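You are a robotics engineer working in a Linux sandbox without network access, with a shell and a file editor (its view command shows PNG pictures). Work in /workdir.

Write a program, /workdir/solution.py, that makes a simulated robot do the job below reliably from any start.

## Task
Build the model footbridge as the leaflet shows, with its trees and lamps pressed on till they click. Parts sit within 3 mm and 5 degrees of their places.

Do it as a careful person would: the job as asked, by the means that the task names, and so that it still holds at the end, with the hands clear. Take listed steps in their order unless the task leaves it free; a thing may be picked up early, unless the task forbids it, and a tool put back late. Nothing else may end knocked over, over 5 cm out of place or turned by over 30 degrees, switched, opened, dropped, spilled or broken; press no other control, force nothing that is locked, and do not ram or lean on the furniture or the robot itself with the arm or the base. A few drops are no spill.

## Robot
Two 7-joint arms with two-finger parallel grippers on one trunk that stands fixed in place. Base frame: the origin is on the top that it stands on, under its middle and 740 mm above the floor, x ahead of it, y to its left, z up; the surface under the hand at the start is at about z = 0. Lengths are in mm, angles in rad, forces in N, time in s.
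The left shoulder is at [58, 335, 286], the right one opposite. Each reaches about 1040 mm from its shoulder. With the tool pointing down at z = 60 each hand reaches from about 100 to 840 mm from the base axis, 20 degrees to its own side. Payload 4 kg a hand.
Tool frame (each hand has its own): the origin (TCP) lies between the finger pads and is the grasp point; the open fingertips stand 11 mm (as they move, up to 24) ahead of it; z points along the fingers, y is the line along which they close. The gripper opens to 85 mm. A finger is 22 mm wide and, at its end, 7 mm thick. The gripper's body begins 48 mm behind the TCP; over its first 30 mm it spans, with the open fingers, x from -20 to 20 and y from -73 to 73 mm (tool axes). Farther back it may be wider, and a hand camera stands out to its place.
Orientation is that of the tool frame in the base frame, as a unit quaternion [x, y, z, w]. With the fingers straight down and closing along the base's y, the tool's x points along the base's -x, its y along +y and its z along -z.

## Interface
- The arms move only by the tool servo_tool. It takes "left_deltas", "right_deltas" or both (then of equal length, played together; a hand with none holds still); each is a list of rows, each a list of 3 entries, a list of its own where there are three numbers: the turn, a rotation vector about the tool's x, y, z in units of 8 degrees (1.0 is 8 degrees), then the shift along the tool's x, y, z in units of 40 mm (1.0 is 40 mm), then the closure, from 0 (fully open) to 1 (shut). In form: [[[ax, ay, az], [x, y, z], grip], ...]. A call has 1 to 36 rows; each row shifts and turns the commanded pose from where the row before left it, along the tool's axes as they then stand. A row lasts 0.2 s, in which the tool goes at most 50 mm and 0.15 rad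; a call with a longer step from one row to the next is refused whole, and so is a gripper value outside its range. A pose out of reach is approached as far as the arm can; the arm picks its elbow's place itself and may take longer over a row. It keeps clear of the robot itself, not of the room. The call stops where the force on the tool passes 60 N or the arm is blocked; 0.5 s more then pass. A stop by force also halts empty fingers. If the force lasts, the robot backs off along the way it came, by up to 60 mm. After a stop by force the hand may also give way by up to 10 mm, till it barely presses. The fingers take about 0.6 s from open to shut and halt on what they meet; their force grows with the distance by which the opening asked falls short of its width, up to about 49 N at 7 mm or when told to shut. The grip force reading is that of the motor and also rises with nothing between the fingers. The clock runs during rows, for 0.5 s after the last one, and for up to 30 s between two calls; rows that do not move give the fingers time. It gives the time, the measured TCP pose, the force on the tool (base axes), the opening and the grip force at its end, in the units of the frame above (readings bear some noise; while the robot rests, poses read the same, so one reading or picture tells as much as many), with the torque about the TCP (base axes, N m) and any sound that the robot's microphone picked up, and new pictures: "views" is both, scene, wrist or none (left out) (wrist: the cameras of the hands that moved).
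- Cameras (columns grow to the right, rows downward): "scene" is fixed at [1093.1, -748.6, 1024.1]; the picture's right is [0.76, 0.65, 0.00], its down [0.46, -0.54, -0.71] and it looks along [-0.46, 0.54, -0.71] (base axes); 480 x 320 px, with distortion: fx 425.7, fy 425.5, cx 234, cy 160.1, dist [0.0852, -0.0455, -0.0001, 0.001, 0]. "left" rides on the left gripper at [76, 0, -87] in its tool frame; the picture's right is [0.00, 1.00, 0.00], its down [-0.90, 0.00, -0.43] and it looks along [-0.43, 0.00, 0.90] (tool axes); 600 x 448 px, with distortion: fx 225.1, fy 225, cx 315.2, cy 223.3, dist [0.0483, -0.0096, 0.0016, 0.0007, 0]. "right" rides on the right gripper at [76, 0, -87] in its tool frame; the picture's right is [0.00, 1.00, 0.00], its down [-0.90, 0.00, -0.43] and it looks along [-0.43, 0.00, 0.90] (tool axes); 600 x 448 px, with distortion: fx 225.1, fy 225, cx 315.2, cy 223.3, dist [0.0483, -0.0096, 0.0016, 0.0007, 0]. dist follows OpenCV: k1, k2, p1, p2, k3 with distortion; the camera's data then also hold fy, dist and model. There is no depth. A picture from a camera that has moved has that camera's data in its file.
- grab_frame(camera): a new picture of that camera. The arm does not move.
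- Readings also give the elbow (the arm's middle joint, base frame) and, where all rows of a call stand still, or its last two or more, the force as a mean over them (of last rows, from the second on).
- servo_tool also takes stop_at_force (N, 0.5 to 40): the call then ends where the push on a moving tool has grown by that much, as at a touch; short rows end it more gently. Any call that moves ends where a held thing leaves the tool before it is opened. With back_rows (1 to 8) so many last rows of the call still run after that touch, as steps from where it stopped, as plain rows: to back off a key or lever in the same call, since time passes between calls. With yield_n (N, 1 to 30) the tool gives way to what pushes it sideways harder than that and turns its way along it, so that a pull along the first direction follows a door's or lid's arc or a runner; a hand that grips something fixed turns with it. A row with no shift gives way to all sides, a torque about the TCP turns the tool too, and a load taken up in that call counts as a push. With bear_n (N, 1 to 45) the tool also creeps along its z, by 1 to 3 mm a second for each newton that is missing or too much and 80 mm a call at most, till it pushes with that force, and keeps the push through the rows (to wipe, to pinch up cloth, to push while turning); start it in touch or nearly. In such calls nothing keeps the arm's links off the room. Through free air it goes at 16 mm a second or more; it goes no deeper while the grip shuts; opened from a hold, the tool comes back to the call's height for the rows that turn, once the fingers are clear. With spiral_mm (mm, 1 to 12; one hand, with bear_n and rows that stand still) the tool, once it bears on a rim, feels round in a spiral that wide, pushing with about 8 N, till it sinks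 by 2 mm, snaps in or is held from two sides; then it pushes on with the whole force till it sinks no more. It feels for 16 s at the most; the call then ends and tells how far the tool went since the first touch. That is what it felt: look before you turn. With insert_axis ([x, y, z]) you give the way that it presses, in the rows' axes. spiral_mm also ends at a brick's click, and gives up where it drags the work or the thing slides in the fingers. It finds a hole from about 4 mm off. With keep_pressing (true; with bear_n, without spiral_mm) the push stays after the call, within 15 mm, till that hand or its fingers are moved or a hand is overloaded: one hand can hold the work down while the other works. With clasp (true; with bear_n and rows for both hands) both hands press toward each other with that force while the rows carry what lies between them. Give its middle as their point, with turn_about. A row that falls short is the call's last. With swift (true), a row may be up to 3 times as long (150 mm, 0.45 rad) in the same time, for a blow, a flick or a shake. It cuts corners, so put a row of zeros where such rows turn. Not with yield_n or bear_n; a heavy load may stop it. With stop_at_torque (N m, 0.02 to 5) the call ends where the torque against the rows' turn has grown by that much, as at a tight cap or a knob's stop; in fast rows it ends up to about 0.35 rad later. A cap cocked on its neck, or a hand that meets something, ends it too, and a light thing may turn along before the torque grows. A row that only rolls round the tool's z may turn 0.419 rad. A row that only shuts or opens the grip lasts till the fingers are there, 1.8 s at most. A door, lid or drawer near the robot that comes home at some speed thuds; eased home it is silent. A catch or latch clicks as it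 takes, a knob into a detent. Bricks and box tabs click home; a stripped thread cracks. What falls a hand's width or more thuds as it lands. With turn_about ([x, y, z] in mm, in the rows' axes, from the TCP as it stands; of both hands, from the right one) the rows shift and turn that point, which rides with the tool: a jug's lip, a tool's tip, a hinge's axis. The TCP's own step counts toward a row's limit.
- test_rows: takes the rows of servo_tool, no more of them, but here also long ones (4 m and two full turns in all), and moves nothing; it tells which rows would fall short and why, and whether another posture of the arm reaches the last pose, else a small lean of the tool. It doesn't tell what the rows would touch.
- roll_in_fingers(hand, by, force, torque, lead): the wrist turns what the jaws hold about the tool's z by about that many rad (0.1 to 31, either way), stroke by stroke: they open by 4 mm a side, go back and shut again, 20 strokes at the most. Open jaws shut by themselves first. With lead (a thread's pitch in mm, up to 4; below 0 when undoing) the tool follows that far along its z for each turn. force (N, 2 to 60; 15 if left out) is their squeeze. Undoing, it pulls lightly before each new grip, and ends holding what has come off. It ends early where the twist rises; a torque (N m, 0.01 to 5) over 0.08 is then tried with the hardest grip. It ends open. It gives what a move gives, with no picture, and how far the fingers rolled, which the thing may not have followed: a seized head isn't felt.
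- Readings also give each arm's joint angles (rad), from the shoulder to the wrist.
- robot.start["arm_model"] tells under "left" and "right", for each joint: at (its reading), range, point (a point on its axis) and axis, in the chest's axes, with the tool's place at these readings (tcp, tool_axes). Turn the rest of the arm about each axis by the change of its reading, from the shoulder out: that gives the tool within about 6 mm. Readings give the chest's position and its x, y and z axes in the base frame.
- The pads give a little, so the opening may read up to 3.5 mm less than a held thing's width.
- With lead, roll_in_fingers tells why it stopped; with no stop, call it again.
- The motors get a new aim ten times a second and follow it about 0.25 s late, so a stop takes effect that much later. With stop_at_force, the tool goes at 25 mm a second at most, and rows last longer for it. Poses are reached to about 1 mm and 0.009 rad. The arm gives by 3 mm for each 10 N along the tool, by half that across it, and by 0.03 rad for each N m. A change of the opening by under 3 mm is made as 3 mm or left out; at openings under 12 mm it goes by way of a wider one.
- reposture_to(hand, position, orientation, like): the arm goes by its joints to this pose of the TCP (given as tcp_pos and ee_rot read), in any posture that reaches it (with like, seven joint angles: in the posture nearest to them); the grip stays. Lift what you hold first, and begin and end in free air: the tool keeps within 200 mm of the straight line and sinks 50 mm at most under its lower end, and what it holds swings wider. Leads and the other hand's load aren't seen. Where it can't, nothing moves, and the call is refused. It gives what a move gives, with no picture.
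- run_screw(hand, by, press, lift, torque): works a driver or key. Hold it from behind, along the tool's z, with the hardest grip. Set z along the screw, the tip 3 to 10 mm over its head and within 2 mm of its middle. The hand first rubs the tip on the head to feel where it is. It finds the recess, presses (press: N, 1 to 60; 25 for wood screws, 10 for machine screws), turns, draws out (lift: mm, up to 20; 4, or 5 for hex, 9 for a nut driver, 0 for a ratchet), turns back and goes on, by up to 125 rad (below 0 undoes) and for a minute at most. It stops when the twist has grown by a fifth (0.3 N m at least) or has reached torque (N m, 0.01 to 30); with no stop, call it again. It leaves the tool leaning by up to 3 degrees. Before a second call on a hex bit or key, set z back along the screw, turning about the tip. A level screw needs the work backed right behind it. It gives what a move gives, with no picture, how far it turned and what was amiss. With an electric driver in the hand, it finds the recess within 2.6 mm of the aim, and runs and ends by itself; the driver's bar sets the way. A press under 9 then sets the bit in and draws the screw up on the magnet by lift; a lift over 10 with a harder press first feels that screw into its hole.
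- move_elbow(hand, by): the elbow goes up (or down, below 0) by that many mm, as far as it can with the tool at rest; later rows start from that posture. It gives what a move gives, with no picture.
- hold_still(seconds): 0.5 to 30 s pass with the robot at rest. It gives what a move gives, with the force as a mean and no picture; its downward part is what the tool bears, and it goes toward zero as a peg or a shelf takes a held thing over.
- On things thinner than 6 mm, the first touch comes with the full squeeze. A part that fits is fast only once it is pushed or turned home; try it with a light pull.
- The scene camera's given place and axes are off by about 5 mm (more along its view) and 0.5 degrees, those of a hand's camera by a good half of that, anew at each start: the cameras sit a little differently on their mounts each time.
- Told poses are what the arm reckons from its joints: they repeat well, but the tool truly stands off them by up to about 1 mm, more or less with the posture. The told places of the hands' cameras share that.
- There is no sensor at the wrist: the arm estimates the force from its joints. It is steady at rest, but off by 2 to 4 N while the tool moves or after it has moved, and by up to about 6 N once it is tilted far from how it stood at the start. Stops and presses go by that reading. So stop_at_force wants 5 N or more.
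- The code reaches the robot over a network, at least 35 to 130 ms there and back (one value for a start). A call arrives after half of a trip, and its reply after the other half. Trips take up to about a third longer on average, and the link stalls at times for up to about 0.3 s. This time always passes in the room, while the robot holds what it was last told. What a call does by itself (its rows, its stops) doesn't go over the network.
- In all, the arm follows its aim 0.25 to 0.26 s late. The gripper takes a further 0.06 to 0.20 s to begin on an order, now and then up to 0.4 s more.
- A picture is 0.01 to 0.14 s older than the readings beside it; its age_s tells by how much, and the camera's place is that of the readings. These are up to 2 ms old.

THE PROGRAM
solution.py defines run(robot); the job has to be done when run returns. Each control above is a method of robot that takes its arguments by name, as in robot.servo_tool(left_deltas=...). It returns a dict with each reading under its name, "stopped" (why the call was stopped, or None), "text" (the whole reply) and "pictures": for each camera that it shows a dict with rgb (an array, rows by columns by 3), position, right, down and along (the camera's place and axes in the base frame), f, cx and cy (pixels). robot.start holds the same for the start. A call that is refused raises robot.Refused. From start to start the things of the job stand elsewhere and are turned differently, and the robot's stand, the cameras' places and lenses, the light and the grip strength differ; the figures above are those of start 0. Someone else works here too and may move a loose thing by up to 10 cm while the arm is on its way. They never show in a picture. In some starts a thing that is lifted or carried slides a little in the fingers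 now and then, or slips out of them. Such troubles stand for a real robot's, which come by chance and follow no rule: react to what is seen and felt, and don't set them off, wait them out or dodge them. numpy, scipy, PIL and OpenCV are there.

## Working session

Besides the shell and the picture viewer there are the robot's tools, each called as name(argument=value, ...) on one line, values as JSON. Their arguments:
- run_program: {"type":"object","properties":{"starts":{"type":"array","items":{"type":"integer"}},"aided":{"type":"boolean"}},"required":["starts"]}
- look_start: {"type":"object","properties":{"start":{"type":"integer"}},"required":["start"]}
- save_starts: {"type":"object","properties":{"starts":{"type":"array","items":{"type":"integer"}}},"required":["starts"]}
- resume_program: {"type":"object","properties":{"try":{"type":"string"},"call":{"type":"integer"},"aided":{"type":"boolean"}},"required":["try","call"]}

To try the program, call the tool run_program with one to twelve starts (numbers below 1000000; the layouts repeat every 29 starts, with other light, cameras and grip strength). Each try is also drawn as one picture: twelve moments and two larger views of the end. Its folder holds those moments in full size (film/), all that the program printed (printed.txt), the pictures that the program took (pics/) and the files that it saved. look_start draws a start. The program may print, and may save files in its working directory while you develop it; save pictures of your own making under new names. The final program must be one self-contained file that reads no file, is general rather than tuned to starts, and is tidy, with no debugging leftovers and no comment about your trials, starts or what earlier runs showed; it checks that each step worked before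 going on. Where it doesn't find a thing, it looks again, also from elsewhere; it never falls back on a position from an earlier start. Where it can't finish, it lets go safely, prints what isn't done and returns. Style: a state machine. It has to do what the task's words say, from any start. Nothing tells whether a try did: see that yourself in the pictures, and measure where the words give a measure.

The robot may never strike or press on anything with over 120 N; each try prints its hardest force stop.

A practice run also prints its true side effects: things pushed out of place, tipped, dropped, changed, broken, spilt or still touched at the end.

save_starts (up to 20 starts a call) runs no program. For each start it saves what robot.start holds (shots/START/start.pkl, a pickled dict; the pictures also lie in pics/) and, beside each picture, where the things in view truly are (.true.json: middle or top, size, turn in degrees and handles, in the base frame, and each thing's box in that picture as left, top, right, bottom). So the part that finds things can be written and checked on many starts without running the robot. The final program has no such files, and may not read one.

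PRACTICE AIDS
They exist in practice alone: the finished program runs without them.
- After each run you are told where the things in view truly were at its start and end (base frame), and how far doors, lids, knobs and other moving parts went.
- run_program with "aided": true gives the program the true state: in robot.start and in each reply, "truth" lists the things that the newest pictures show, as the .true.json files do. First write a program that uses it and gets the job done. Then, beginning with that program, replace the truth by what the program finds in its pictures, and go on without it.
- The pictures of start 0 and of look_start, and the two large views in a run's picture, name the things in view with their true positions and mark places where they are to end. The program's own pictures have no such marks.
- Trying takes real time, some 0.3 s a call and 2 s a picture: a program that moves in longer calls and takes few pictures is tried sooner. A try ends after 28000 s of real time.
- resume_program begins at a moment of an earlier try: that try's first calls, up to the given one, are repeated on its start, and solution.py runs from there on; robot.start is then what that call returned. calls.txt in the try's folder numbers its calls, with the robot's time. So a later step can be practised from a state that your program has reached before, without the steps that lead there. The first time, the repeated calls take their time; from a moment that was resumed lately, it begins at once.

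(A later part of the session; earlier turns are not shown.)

```bash
cd /workdir && cat src/d_find.py
```

```text
# ---------------------------------------------------------------- finding things

def spins(angles):
    """Turns about the vertical, as an array of poses."""
    poses = np.tile(np.eye(4), (len(angles), 1, 1))
    poses[:, :3, :3] = Rotation.from_rotvec(np.outer(angles, Z)).as_matrix()
    return poses


def first_guesses(kind, rests, seeds, votes, levels, random, count=4000):
    """Poses at rest on one of the levels, each with a point of its surface over a seed."""
    shape = kind.shape
    _, cells, crowd = np.unique(np.round(seeds / (0.3 * shape.radius)), axis=0, return_inverse=True, return_counts=True)
    chance = votes ** 2 / crowd[cells.ravel()]
    seeds = random.choice(seeds, count, p=chance / chance.sum())
    rests = np.array([shift(-kind.lowest(rest) * Z) @ rest for rest in rests])
    poses = spins(random.uniform(0, 2 * np.pi, count)) @ random.choice(rests, count)
    anchors = np.einsum("nij,nj->ni", poses[:, :3, :3], random.choice(kind.look.skin[0], count))
    poses[:, :2, 3] = (seeds - anchors)[:, :2]
    poses[:, 2, 3] += random.choice(levels, count)
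    return poses


def jiggled(kind, poses, step, random, tumbling):
    """Poses shifted and turned at random by about a step; tumbling, some also tilt, rise or sink."""
    count, shape = len(poses), kind.shape
    moves = random.normal(size=(count, 6)) * step * random.lognormal(-0.3, 0.6, (count, 1))
    moves[:, [0, 1, 5]] *= tumbling * (random.random((count, 1)) < 0.5)
    moved = poses.copy()
    moved[:, :3, :3] = Rotation.from_rotvec(moves[:, :3] * 1.6 / shape.radius).as_matrix() @ poses[:, :3, :3]
    moved[:, :3, 3] += (poses - moved)[:, :3, :3] @ shape.middle + moves[:, 3:]
    moved[:, 2, 3] -= np.minimum((moved[:, 2, :3] @ shape.corners.T).min(1) + moved[:, 2, 3], 0)
    return moved


def climb(kind, palette, poses, random, step, wanted, tumbling=False):
    """Lets the better poses climb to the colours that suit them, and gives the best distinct ones."""
    scores = palette.scores(poses)
    for kept, tries, share in ((200, 12, 1), (120, 16, 0.7), (70, 24, 0.5), (40, 30, 0.35), (30, 40, 0.25),
                               (24, 40, 0.17), (24, 40, 0.1)):
        best = np.argsort(-scores)[:kept]
        poses, scores = poses[best], scores[best]
        tried = jiggled(kind, np.repeat(poses, tries, 0), step * share, random, tumbling)
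        results = palette.scores(tried).reshape(-1, tries)
        better = np.flatnonzero(results.max(1) > scores)
        poses[better] = tried[better * tries + results.argmax(1)[better]]
        scores[better] = results.max(1)[better]
    distinct = []
    for pose in poses[np.argsort(-scores)]:
        if all(distance > 0.8 * step or angle > 20 for distance, angle in (kind.mismatch(pose, d) for d in distinct)):
            distinct.append(pose)
    return distinct[:wanted]


def level_prior(kind, pose, mm=4.0):
    """A thing that lies flat may shift and turn, but not tilt or rise."""
    degrees = np.degrees(1.5 * mm / kind.shape.radius)
    return Prior(pose, np.array([0.01, 0.01, degrees]), np.array([mm, mm, 0.02]), about=kind.shape.middle)


def find_flat(kind, views, random, level, expected=None):
    """Finds one of the big things, which lie flat on a known level: anywhere, or around an expected pose."""
    palette = Palette(views, kind.look)
    if expected is None:
        seeds, votes = palette.seeds(level + 25, random)
        if len(seeds) == 0:
            return None
        poses = first_guesses(kind, kind.rests, seeds, votes, [level], random, 12000)
    else:
        poses = shift(expected[:3, 3]) @ spins(random.uniform(-0.35, 0.35, 12000)) @ frame(expected[:3, :3])
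        poses[:, :2, 3] += random.uniform(-150, 150, (len(poses), 2))
        poses[:, 2, 3] = level - kind.lowest(np.eye(4))
    pose = climb(kind, palette, poses, random, 25, 1)[0]
    total, shown = palette.sums(pose[None])
    return pose if total[0] > 0.25 * shown[0] > 0 else None


def settle(kind, views, pose, levels, screens, reaches=(4, 3, 2)):
    """Fits a pose to the edges; where the thing proves to rest flat on a level, it is fitted as resting there."""
    middle = kind.shape.middle
    pose = fit(views, kind.shape, pose, Prior(pose, 4, 3, about=middle), reaches, screens)
    for rest in kind.rests:
        up = pose[:3, :3] @ rest[2, :3]
        if kind.is_round and abs(rest[2, 2]) < 0.5:
            up = rest[2, 2] * pose[:3, 2] + np.sqrt(1 - rest[2, 2] ** 2) * unit(Z - pose[2, 2] * pose[:3, 2])
        flat = shift(carry(pose, middle)) @ aligning(up, Z) @ frame(pose[:3, :3]) @ shift(-middle)
        rise = min((level - kind.lowest(flat) for level in levels), key=abs)
        if apart(flat, pose)[1] < 1.5 + 130 / kind.shape.radius and abs(rise) < 2.5:
            flat = shift(rise * Z) @ flat
            return fit(views, kind.shape, flat, level_prior(kind, flat, 2), (2, 2), screens)
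    return fit(views, kind.shape, pose, Prior(pose, 3, 2, about=middle), (2, 2), screens)


def nearest_views(views, point, screens, count=6):
    seeing = [view for view in views if view.sees(point[None])[0]]
    return sorted(seeing, key=lambda view: np.linalg.norm(view.eye - point) + 200 * (not view.sees(point[None], screens)[0]))[:count]


class Sighting:
    """A fitted pose of a part, and how well its colours and its edges bear it out."""

    def __init__(self, kind, palette, pose, levels, screens, obstacles):
        views = nearest_views(palette.views, carry(pose, kind.shape.middle), screens)
        self.pose = settle(kind, views, pose, levels, screens)
        self.support, length = edge_support(views, kind.shape, self.pose, screens)
        (total,), (shown,) = palette.sums(self.pose[None])
        self.colour = total / max(shown, 1e-6)
        self.merit = np.sqrt(max(total, 0)) * max(self.support - 0.2, 0) * np.sqrt(length)
        self.is_sound = (self.support > 0.33 and self.colour > 0.03 and length > 4 * kind.shape.radius
                         and overlap(kind.shape, self.pose, obstacles) < 4.8)


def find_part(kind, views, random, levels, screens, obstacles, blanks):
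    """The best sighting of a part of this kind, or None; screens may hide it, and obstacles leave it no room."""
    palette = Palette(views, kind.shape, blanks)
    seeds, votes = palette.seeds(max(levels) + np.ptp(kind.shape.corners[:, 2]), random)
    if len(seeds) == 0:
        return None
    step = 4 + 0.1 * kind.shape.radius
    guesses = []
    for rests, wanted, tumbling in ((kind.rests[:1], 4, False), (kind.rests[1:], 2, False), (kind.rests, 3, True)):
        poses = first_guesses(kind, rests, seeds, votes, levels, random)
        guesses += climb(kind, palette, poses, random, step, wanted, tumbling)
    scores = palette.scores(np.array(guesses))
    sightings = [Sighting(kind, palette, pose, levels, screens, obstacles)
                 for pose, score in zip(guesses, scores) if score > max(0.3 * scores.max(), 0)]
    for _ in range(2):
        best = max(sightings, key=lambda seen: seen.merit * (0.3 + seen.is_sound), default=None)
        if best and best.support < 0.55:
            sightings += [Sighting(kind, palette, pose, levels, screens, obstacles)
                          for pose in jiggled(kind, np.tile(best.pose, (4, 1, 1)), 3, random, True)]
    return max((seen for seen in sightings if seen.is_sound), key=lambda seen: seen.merit, default=None)


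def table_extent(views, board):
    """The rectangle, in the project board's axes, in which the pictures show the table."""
    masks = [cv2.erode(np.uint8(view.evidence["table"] > 0.6), np.ones((9, 9)))[::4, ::4] for view in views]
    points = [view.on_level(np.argwhere(mask)[:, ::-1] * 4, TABLE_TOP) for view, mask in zip(views, masks)]
    low, high = np.percentile(carry(inverse(board), np.vstack(points + [board[:3, 3]])), [0.2, 99.8], axis=0)
    return min(low[0], -410), max(high[0], 410), min(low[1], -170), max(high[1], 170)


def facing_robot(pose):
    """Of a flat thing's two like poses, the one whose y points toward the robot."""
    return pose if pose[:2, 1] @ pose[:2, 3] < 0 else pose @ turn(Z, 180)


def measure_hold(view, kind, held):
    """The pose of a held part in the tool frame, and how well the picture bears it out."""
    pose, pads = view.tool @ held, carry(inverse(held), (0, 0, 10))
    prior = Prior(pose, np.array([1, 2, 1]), np.array([1.5, 0.6, 0.7]), view.tool, pads)
    pose = fit([view], kind.shape, pose, prior, (5, 4, 3, 2, 2))
    return inverse(view.tool) @ pose, edge_support([view], kind.shape, pose)[0]


class Part:
    """A part that has been seen. Once it is built in, it has a place and its pose follows the baseboard."""

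    def __init__(self, kind, pose):
        self.kind, self.pose, self.place = kind, pose, None
        self.penalty = 0

    @property
    def middle(self):
        return carry(self.pose, self.kind.shape.middle)


class World:
    """What is known of the things on the table."""

    LEVELS = (TABLE_TOP, BOARD_TOP, BOARD_TOP, BOARD_TOP)

    def __init__(self):
        self.random = np.random.default_rng(0)
        self.baseboard = self.board = self.leaflet = self.extent = None
        self.steps = leaflet_steps()
        self.places = [place for step in self.steps for place in step]
        self.parts = []

    def screens(self, *without):
        """The things that stand up from the table and may hide others."""
        things = [(part.kind.shape, part.pose) for part in self.parts if part not in without]
        return things + ([] if self.leaflet is None else [(LEAFLET.shape, self.leaflet)])

    def things(self, *without):
        return self.screens(*without) + [(ROBOT, np.eye(4))]

    def floors(self):
        flat = (BOARD.shape, self.board), (BASEBOARD.shape, self.baseboard), (TABLE, np.eye(4))
        return [(shape, pose) for shape, pose in flat if pose is not None]

    def obstacles(self, *without):
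        return self.things(*without) + self.floors()

    def blanks(self, views, *without):
        """For each view, the pixels in which no further part can be: off the table, or on known things."""
        table = self.board @ shift(0, 0, TABLE_TOP - BOARD_TOP)
        known = self.things(*without) + [(LABEL, self.board)]
        return [view.outside(table, *self.extent) | view.covered(known, 2) for view in views]

    def loose(self, kind=None):
        return [part for part in self.parts if part.place is None and kind in (None, part.kind)]

    def missing(self, kind):
        return sum(place.kind is kind for place in self.places) - sum(part.kind is kind for part in self.parts)

    def open_places(self):
        """The empty places of the leaflet's first step that isn't finished."""
        return next(filter(None, ([place for place in step if place.part is None] for step in self.steps)), [])

    def target(self, place):
        """The pose that a part takes in a place, given where the parts that carry it truly stand."""
        if not place.holds:
            return self.baseboard @ place.pose
        planned = np.array([point for _, point in place.holds]) * [1, 1, 0]
        actual = np.array([carry(inverse(self.baseboard) @ holder.part.pose @ inverse(holder.pose), point)
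                           for holder, point in place.holds]) * [1, 1, 0]
        spin = turn(Z, heading(actual[1] - actual[0]) - heading(planned[1] - planned[0]))
        return self.baseboard @ shift(actual.mean(0)) @ spin @ shift(-planned.mean(0)) @ place.pose

    def sits_in(self, part, place):
        distance, angle = part.kind.mismatch(part.pose, self.baseboard @ place.pose)
        return distance < 2.6 and angle < 4.5

    def build_in(self, part, place):
        part.pose = min((part.pose @ twin for twin in part.kind.twins),
                        key=lambda pose: apart(pose, self.baseboard @ place.pose)[1])
        part.place, place.part = place, part

    def forget(self, part):
        self.parts.remove(part)
        if part.place:
            part.place.part = None

    def move_baseboard(self, pose):
        for part in self.parts:
            if part.place:
                part.pose = pose @ inverse(self.baseboard) @ part.pose
        self.baseboard = pose

    def track_baseboard(self, views):
        """Fits the baseboard anew, as these views show it; tells whether it is still about where it was."""
        level = shift(*self.baseboard[:2, 3], GROUND) @ turn(Z, heading(self.baseboard[:3, 0]))
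        prior, screens = Prior(level, np.array([0.3, 0.3, 1]), np.array([2, 2, 0.8])), self.screens()
        pose = fit(views, BASEBOARD.shape, self.baseboard, prior, (5, 3, 2, 2), screens)
        found = edge_support(views, BASEBOARD.shape, pose, screens)[0] > 0.36
        if found:
            self.move_baseboard(pose)
        return found

    def refit(self, part, views, degrees, mm):
        """Fits a part anew near its known pose; gives how well the views bear it out, and the edge that showed."""
        shape, screens = part.kind.shape, self.screens(part)
        reaches = (3, 2, 2) if np.max(mm) < 1 else (5, 3, 2, 2)
        part.pose = fit(views, shape, part.pose, Prior(part.pose, degrees, mm, about=shape.middle), reaches, screens)
        return edge_support(views, shape, part.pose, screens)

    def calibrate(self, views):
        """Finds how a hand's camera sits, and which way round the baseboard lies, from its views of the baseboard."""
        mount, trials = views[0].mount, []
        for twin in BASEBOARD.twins:
            mount.error, pose = np.eye(4), self.baseboard @ twin
            pose = fit(views, BASEBOARD.shape, pose, level_prior(BASEBOARD, pose), (10, 6, 4, 3, 2, 2), calibrate=True)
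            trials.append((edge_support(views, BASEBOARD.shape, pose)[0], pose, mount.error))
        support, self.baseboard, mount.error = max(trials, key=lambda trial: trial[0])
        return support > 0.4

    def find_bench(self, views):
        """Finds the project board, the leaflet and the table's rim."""
        board = find_flat(BOARD, views, self.random, TABLE_TOP, facing_robot(self.baseboard) @ shift(0, -70, 0))
        if board is None:
            return False
        self.board = fit(views, BOARD.shape, board, level_prior(BOARD, board), (8, 5, 3, 2))
        self.extent = table_extent(views, self.board)
        leaflet = find_flat(LEAFLET, views, self.random, TABLE_TOP, self.board @ shift(0, 190, 0) @ turn(Z, -90))
        if leaflet is not None:
            self.leaflet = fit(views, LEAFLET.shape, leaflet, level_prior(LEAFLET, leaflet), (8, 5, 3, 2))
        return leaflet is not None

    def find_missing(self, views):
        """Searches the views for every part whose place isn't known, the bigger ones first."""
        for kind in (DECK, TRUSS, PIER, STAIR, TREE, BEAM, LAMP):
            while self.missing(kind):
                seen = find_part(kind, views, self.random, self.LEVELS, self.screens(), self.obstacles(),
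                                 self.blanks(views))
                if seen is None:
                    break
                self.parts.append(Part(kind, seen.pose))
                self.parts[-1].seen = seen  #DEV
```

```bash
cd /workdir && cat src/e_arm.py src/f_plan.py
```

```text
# ---------------------------------------------------------------- the arms

OPEN = 85.3


def tool_pose(place, camera_heading):
    """The tool pointing straight down, with its camera on the given side."""
    return shift(place) @ turn(Z, camera_heading) @ frame(np.diag([1.0, -1.0, -1.0]))


def attitude(pose):
    """How the tool leans from straight down, as a rotation vector, and the heading of its camera."""
    lean = aligning(-Z, pose[:3, 2])
    return rotvec(lean), heading(lean[:3, :3].T @ pose[:3, 0])


def sweep(start, end, long_way=False, step=45.0):
    """Poses that lead from one to another, a row apart; the turn about the vertical may go the long way round."""
    (lean, side), (last_lean, last_side) = attitude(start), attitude(end)
    spin = (last_side - side + 180) % 360 - 180
    spin -= 360 * np.sign(spin) * long_way
    angle = 1.15 * np.linalg.norm(last_lean - lean) + np.radians(abs(spin))
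    count = int(np.ceil(max(apart(start, end)[0] / step, angle / 0.145, 1e-6)))
    return [twist([*(lean + t * (last_lean - lean)), *(start[:3, 3] + t * (end[:3, 3] - start[:3, 3]))])
            @ tool_pose((0, 0, 0), side + t * spin) for t in np.arange(1, count + 1) / count]


def at_height(pose, height):
    return shift(0, 0, max(height - pose[2, 3], 0)) @ pose


def arch(start, end, height, long_way=False):
    """Up to a height, across, and down."""
    corners = start, at_height(start, height), at_height(end, height), end
    return [pose for i in range(3) if i == 1 or apart(corners[i], corners[i + 1])[0] > 0.01
            for pose in sweep(corners[i], corners[i + 1], long_way and i == 1)]


class Chain:
    """The joints of one arm, to foresee how it follows a path."""

    def __init__(self, model, chest):
        self.zero, self.limits = np.array(model["at"]), np.array(model["range"])
        self.points = carry(chest, model["point"])
        self.axes = np.array(model["axis"]) @ chest[:3, :3].T
        self.tool = chest @ frame(np.array(model["tool_axes"]).T, model["tcp"])
        self.shoulder = self.points[1]

    def forward(self, joints):
        """The tool's pose, and a point on each joint's axis with that axis."""
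        turns = np.tile(np.eye(4), (7, 1, 1))
        turns[:, :3, :3] = Rotation.from_rotvec(self.axes * (joints - self.zero)[:, None]).as_matrix()
        turns[:, :3, 3] = self.points - np.einsum("nij,nj->ni", turns[:, :3, :3], self.points)
        links = np.array(list(itertools.accumulate(turns, np.matmul)))
        points = np.einsum("nij,nj->ni", links[:, :3, :3], self.points) + links[:, :3, 3]
        return links[-1] @ self.tool, points, np.einsum("nij,nj->ni", links[:, :3, :3], self.axes)

    def solve(self, joints, pose):
        """The posture nearest to the given one that reaches a pose close by, or None."""
        for _ in range(7):
            tool, points, axes = self.forward(joints)
            miss = np.concatenate([(pose - tool)[:3, 3] / 300, rotvec(pose[:3, :3] @ tool[:3, :3].T)])
            if np.abs(miss).max() < 0.004:
                return joints
            rates = np.hstack([np.cross(axes, tool[:3, 3] - points) / 300, axes])
            joints = joints + rates @ np.linalg.solve(rates.T @ rates + 1e-3 * np.eye(6), miss)
        return None

    def allows(self, joints, margin):
        room = np.ptp(self.limits, axis=1) / 2 - np.abs(joints - self.limits.mean(1))
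        return room.min() > margin and joints[3] > 0.24 + margin

    def follows(self, joints, path):
        """Whether the arm gets along a path by the least joint motion, with no joint running out."""
        for pose in path:
            joints = self.solve(joints, pose)
            if joints is None or not self.allows(joints, 0.04):
                return False
        return True


class Arm:
    """One arm with its gripper and camera."""

    def __init__(self, robot, hand):
        self.robot, self.hand, self.side = robot, hand, 1 if hand == "left" else -1
        start = robot.start
        self.chain = Chain(start["arm_model"][hand], frame(np.array(start["chest axes"]).T, start["chest position"]))
        self.home = shift(self.chain.shoulder * [1, 1, 0]) @ tool_pose((345, 180 * self.side, 330), 0)
        self.home_joints = np.array([-0.48, 0.2, 0, 1.6, 0, 1.34, 0.48])
        self.mount = Mount()
        self.opening = OPEN
        self.read(start)

    def read(self, reply):
        hand = self.hand
        self.tool = frame(Rotation.from_quat(reply[hand + "_ee_rot"]).as_matrix(), reply[hand + "_tcp_pos"])
        self.joints = np.array(reply[hand + "_joint angles"])
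        self.width = reply[hand + "_width"]
        self.reply = reply

    @property
    def body(self):
        return gripper_shape(round(self.width), True), self.tool

    def posture_at(self, pose):
        """The joint angles with which the arm would reach a pose from its home, or None."""
        joints = self.home_joints
        for between in sweep(self.home, pose)[::-3][::-1]:
            joints = self.chain.solve(joints, between)
            if joints is None:
                return None
        joints = (joints + np.pi) % (2 * np.pi) - np.pi
        return joints if self.chain.allows(joints, 0.14) else None

    def take_home_posture(self):
        """Goes home by the joints, which also sets the elbow back over the hand."""
        try:
            self.read(self.robot.reposture_to(hand=self.hand, position=self.home[:3, 3].tolist(),
                                              orientation=Rotation.from_matrix(self.home[:3, :3]).as_quat().tolist(),
                                              like=self.home_joints.tolist()))
        except self.robot.Refused:
            return False
        return not self.reply["stopped"]

    def move(self, path, opening=None, rest=0, **options):
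        """Runs along a path and rests there for some rows; tells whether it got through without a stop."""
        if opening is not None:
            self.opening = float(np.clip(opening, 0, OPEN))
        path = [self.tool, *path]
        path += path[-1:] * rest
        for first in range(0, len(path) - 1, 36):
            stretch = path[first:first + 37]
            steps = [inverse(a) @ b for a, b in zip(stretch, stretch[1:])]
            rows = [[(rotvec(step) / np.radians(8)).tolist(), (step[:3, 3] / 40).tolist(), 1 - self.opening / OPEN]
                    for step in steps]
            self.read(self.robot.servo_tool(**{self.hand + "_deltas": rows}, **options))
            distance, angle = apart(self.tool, stretch[-1])
            if self.reply["stopped"] or distance > 10 or angle > 3:
                return False
        return True

    def steer(self, pose, opening=None, within=0.25):
        """Goes straight to a pose, and makes up for what the arm falls short of it."""
        for _ in range(4):
            if not self.move(sweep(self.tool, pose, step=25), opening, rest=2):
                return False
            distance, angle = apart(self.tool, pose)
            if distance < within and angle < 0.6 * within:
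                break
        return True

    def feel(self, way, force, step):
        """Shifts the tool by a vector till it meets something with a force; tells whether it did."""
        self.move(sweep(self.tool, shift(way) @ self.tool, step=step), stop_at_force=force)
        return bool(self.reply["stopped"])

    def view(self, picture=None):
        picture = picture or self.robot.grab_frame(camera=self.hand)["pictures"][self.hand]
        return View(picture, self.mount, self.tool, self.width)


# ---------------------------------------------------------------- planning

BITES = ((11, 0), (6, 8), (3, 25))
SPREADS, RELEASES = ((9, 0), (5, 10), (3, 30)), ((4, 0), (2.5, 15))
MOST_LEAN, SEATING_LEAN = 62, 16


def lean(tool):
    return angle_between(tool[:3, 2], -Z)


class Grasp:
    """A way to hold a part: its pose in the tool frame and the width between the pads."""

    def __init__(self, kind, held, width, cost, seats):
        self.held, self.width, self.cost, self.seats = held, width, cost, seats
        self.standoff = fingertip(width) - carry(held, kind.shape.corners)[:, 2].min() + 18


def grasps(kind, pose):
    """The ways to pinch a part at this pose that don't lean the tool too far, the cheapest first."""
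    found = []
    twins, signs = (kind.twins, (1,)) if kind.is_round else (kind.twins[:1], (1, -1))
    for (point, axis, width, cost), degrees in itertools.product(kind.pinches, range(-180, 180, 15)):
        along = -turn(axis, degrees)[:3, 2]
        for twin, sign, (bite, shallow) in itertools.product(twins, signs, BITES):
            tool = twin @ frame(np.stack([np.cross(sign * axis, along), sign * axis, along], 1),
                                point + (bite - fingertip(width)) * along)
            leaning = lean(pose @ tool)
            if leaning < MOST_LEAN:
                found.append(Grasp(kind, inverse(tool), width, cost + shallow + leaning ** 2 / 100,
                                   cost < REGRIP and abs(degrees) < SEATING_LEAN))
    return sorted(found, key=lambda grasp: grasp.cost)


def squared(kind, pose, across):
    """A round part's pose, spun so that its y is level: across its length, or in the given direction if it stands."""
    if not kind.is_round:
        return pose
    axis = pose[:3, 2]
    level = unit(np.cross(Z, axis) if abs(axis[2]) < 0.95 else across - (across @ axis) * axis)
    return frame(np.stack([np.cross(level, axis), level, axis], 1), pose[:3, 3])


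class Transfer:
    """A planned move of one part: into a place of the model, or without one to a spot on the bench."""

    def __init__(self, part, arm, grasp, spreads, cost, place, end):
        self.part, self.arm, self.grasp, self.cost, self.place, self.end = part, arm, grasp, cost, place, end
        self.opening, self.release = (min(grasp.width + 2 * spread, OPEN) for spread in spreads)
        self.held = grasp.held
        self.depth = place.depth if place else 0

    def goal(self, world):
        """Where the part is to end; with a place, end only tells which way round."""
        return world.target(self.place) @ self.end if self.place else self.end

    @property
    def load(self):
        return self.part.kind.shape, self.arm.tool @ self.held


class Planner:
    """Chooses grasps, spots and routes that keep the hands and their loads clear of everything else."""

    def __init__(self, world, arms):
        self.world, self.arms = world, arms

    def hand_room(self, part, pose, grasp, spreads):
        """The best spread of the fingers for a grasp of the part at a pose, with its cost; None if there's no room."""
        tool, floors, things = pose @ inverse(grasp.held), self.world.floors(), self.world.things(part)
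        shut = gripper_shape(grasp.width, True)
        if gap(shut, tool, floors, 2) < 1.2 or gap(shut, tool, things, 3) < 2:
            return None
        options = []
        for spread, cost in spreads:
            shape = gripper_shape(min(grasp.width + 2 * spread, 85), True)
            ways = [tool @ shift(0, 0, -back) for back in np.linspace(0, grasp.standoff, 4)]
            room = min(gap(shape, way, things, 8) for way in ways)
            if room > 2 and all(gap(shape, way, floors + [(part.kind.shape, pose)], 2) > 1.2 for way in ways):
                options.append((cost + 4 * (8 - room), spread))
                if room > 6:
                    break
        return min(options, default=None)

    def shaft_cost(self, part, pose, grasp):
        """The cost of what a loaded hand would brush on the upright way to or from a pose."""
        things, hand = self.world.things(part), gripper_shape(grasp.width, True)
        lifts = [shift(0, 0, rise) @ pose for rise in (14, 28, 45, 70, 100)]
        brushed = max(overlap(part.kind.shape, lift, things) for lift in lifts)
        return 10 * brushed + 10 * (3 - min(gap(hand, lift @ inverse(grasp.held), things, 3) for lift in lifts))

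    def visit(self, arm, part, pose, grasp, spreads):
        """What it costs an arm to hold the part at a pose: cost, finger spread and wrist angle; or None."""
        tool = pose @ inverse(grasp.held)
        joints = arm.posture_at(tool)
        room = joints is not None and self.hand_room(part, pose, grasp, spreads)
        if not room:
            return None
        hover = at_height(shift(0, 0, 30) @ tool, 150)
        if not all(arm.chain.follows(joints, sweep(tool, far)) for far in (hover, tool @ shift(0, 0, -grasp.standoff))):
            return None
        return room[0] + self.shaft_cost(part, pose, grasp) + 20 * max(0.8 - joints[3], 0), room[1], joints[6]

    def cheapest(self, offers, leads_on=None):
        """The best transfer among offers of (least cost, part, arm, grasp, place, end) whose end leads on."""
        best, pickups, ends = None, {}, {}
        for cost, part, arm, grasp, place, end in sorted(offers, key=lambda offer: offer[0]):
            if best and cost > best.cost - 2 or list(ends.values()).count(False) > 20:
                break
            if (arm, grasp) not in pickups:
                pickups[arm, grasp] = self.visit(arm, part, part.pose, grasp, SPREADS)
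            pickup = pickups[arm, grasp]
            if not pickup or best and cost + pickup[0] > best.cost - 2 or not ends.get(id(end), True):
                continue
            delivery = self.visit(arm, part, self.world.target(place) @ end if place else end, grasp, RELEASES)
            if not delivery:
                continue
            cost += pickup[0] + delivery[0] + abs(pickup[2] - delivery[2])
            if best is None or cost < best.cost:
                if id(end) not in ends:
                    ends[id(end)] = leads_on is None or leads_on(end)
                if ends[id(end)]:
                    best = Transfer(part, arm, grasp, (pickup[1], delivery[1]), cost, place, end)
        return best

    def arms_for(self, *points):
        """The arms that may reach all the points, each with a cost that grows with the stretch."""
        stretches = [(arm, max(np.linalg.norm((point - arm.chain.shoulder)[:2]) for point in points)) for arm in self.arms]
        return [(arm, stretch / 50) for arm, stretch in stretches if stretch < 860]

    def seating(self, part, places):
        """The best transfer of a part straight into one of the places."""
        ways = [(grasp.cost + 2 * lean(inverse(grasp.held)), grasp) for grasp in grasps(part.kind, part.pose) if grasp.seats]
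        return self.cheapest([(cost + stretch, part, arm, grasp, place, twin) for place in places
                              for arm, stretch in self.arms_for(part.middle, self.world.target(place)[:3, 3])
                              for cost, grasp in ways for twin in part.kind.twins])

    def spots(self, part, toward):
        """Roomy points on the project board or the baseboard, near the way from a part toward a point."""
        world, reach = self.world, min(part.kind.shape.radius, 32)
        grids = [(world.board, 400, 160, 0), (world.baseboard, 70, 70, 150)]
        spots = [(np.linalg.norm(point - part.middle) / 2 + np.linalg.norm(point - toward) + cost, point)
                 for pose, long, wide, cost in grids
                 for point in carry(pose, list(itertools.product(np.arange(reach + 15 - long, long - reach - 10, 15),
                                                                 np.arange(reach + 15 - wide, wide - reach - 10, 15), [0])))]
        room, obstacles, chosen = Shape().lathe([(reach + 18, 3), (reach + 18, 90)]).finish(), world.obstacles(part), []
        for cost, point in sorted(spots, key=lambda spot: spot[0]):
            if all(np.linalg.norm(point - other) > 55 for _, other in chosen) and gap(room, shift(point), obstacles, 2) > 1:
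                chosen.append((cost / 10, point))
                if len(chosen) == 6:
                    break
        return chosen

    def staging(self, part, toward, rests, leads_on=None):
        """The best transfer of a part to a free spot, where it comes to lie in one of the given ways."""
        kind, offers = part.kind, []
        spots, ways = self.spots(part, toward), grasps(kind, part.pose)
        for rest in rests:
            rest = shift(-carry(rest, kind.shape.middle) * [1, 1, 0] - kind.lowest(rest) * Z) @ rest
            leans = [(grasp, lean(rest @ inverse(grasp.held))) for grasp in ways]
            for (far, point), degrees in itertools.product(spots, range(0, 360, 30)):
                end = shift(point) @ turn(Z, degrees + heading(self.world.baseboard[:3, 0])) @ rest
                offers += [(far + stretch + grasp.cost + leaning ** 2 / 100, part, arm, grasp, None, end)
                           for arm, stretch in self.arms_for(part.middle, point)
                           for grasp, leaning in leans if leaning < MOST_LEAN]
        return self.cheapest(offers, leads_on)

    def first_move(self, part, places, stagings):
        """The first transfer of a way that brings a part into one of the places by so many stagings."""
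        if stagings == 0:
            return self.seating(part, places)

        def leads_on(end):
            actual, part.pose = part.pose, end
            further = self.first_move(part, places, stagings - 1)
            part.pose = actual
            return further is not None

        rests = part.kind.rests[:1] if stagings == 1 else part.kind.rests
        return self.staging(part, self.world.target(places[0])[:3, 3], rests, leads_on)

    def next_transfer(self, places):
        """A part goes straight in if it can; else it is stood up or brought nearer, or a neighbour makes way."""
        world = self.world
        for part in world.loose():
            part.pose = squared(part.kind, part.pose, world.baseboard[:3, 1])
        parts = world.loose(places[0].kind)
        for stagings in range(3):
            transfers = list(filter(None, (self.first_move(part, places, stagings) for part in parts)))
            if transfers:
                return min(transfers, key=lambda transfer: transfer.cost + transfer.part.penalty)
        rooms = {other: gap(other.kind.shape, other.pose, [(part.kind.shape, part.pose) for part in parts], 60)
                 for other in world.loose() if other not in parts}
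        asides = (self.staging(other, other.middle, rests) for other in sorted(rooms, key=rooms.get)
                  for rests in (other.kind.rests[:1], other.kind.rests[1:]) if rooms[other] < 60)
        return next(filter(None, asides), None)

    def route(self, arm, end, transfer=None):
        """The lowest arch to a pose that the arm can follow and that keeps it clear; a transfer gives its load."""
        others = [other.body for other in self.arms if other is not arm]
        obstacles = self.world.obstacles(*([transfer.part] if transfer else [])) + others
        bodies = [(arm.body[0], np.eye(4))] + ([(transfer.part.kind.shape, transfer.held)] if transfer else [])
        hang = max(pose[2, 3] - carry(pose @ offset, shape.corners)[:, 2].min()
                   for pose in (arm.tool, end) for shape, offset in bodies)
        for long_way in (False, True):
            for height in np.arange(hang + (75 if transfer else 125), 420, 15):
                start = at_height(arm.tool, height)
                if all(gap(shape, pose @ offset, obstacles, 16) > 15 for shape, offset in bodies
                       for pose in [start] + sweep(start, at_height(end, height), long_way)):
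                    path = arch(arm.tool, end, height, long_way)
                    if arm.chain.follows(arm.joints, path):
                        return path
                    break
        return None

    def viewpoint(self, arm, point, side, distance):
        """A pose from which the hand's camera, turned to a side, sees a point; None if the arm has none."""
        across = np.cross(unit((point - arm.chain.shoulder) * [1, 1, 0]), Z)
        for farther, leaning in itertools.product((0, 45, 90), (0, 15, 30, -20, -35)):
            pose = shift(point) @ turn(across, leaning) @ tool_pose((distance + farther) * Z, side)
            if gap(arm.body[0], pose, self.world.obstacles(), 25) > 20 and arm.posture_at(pose) is not None:
                return pose
        return None
```

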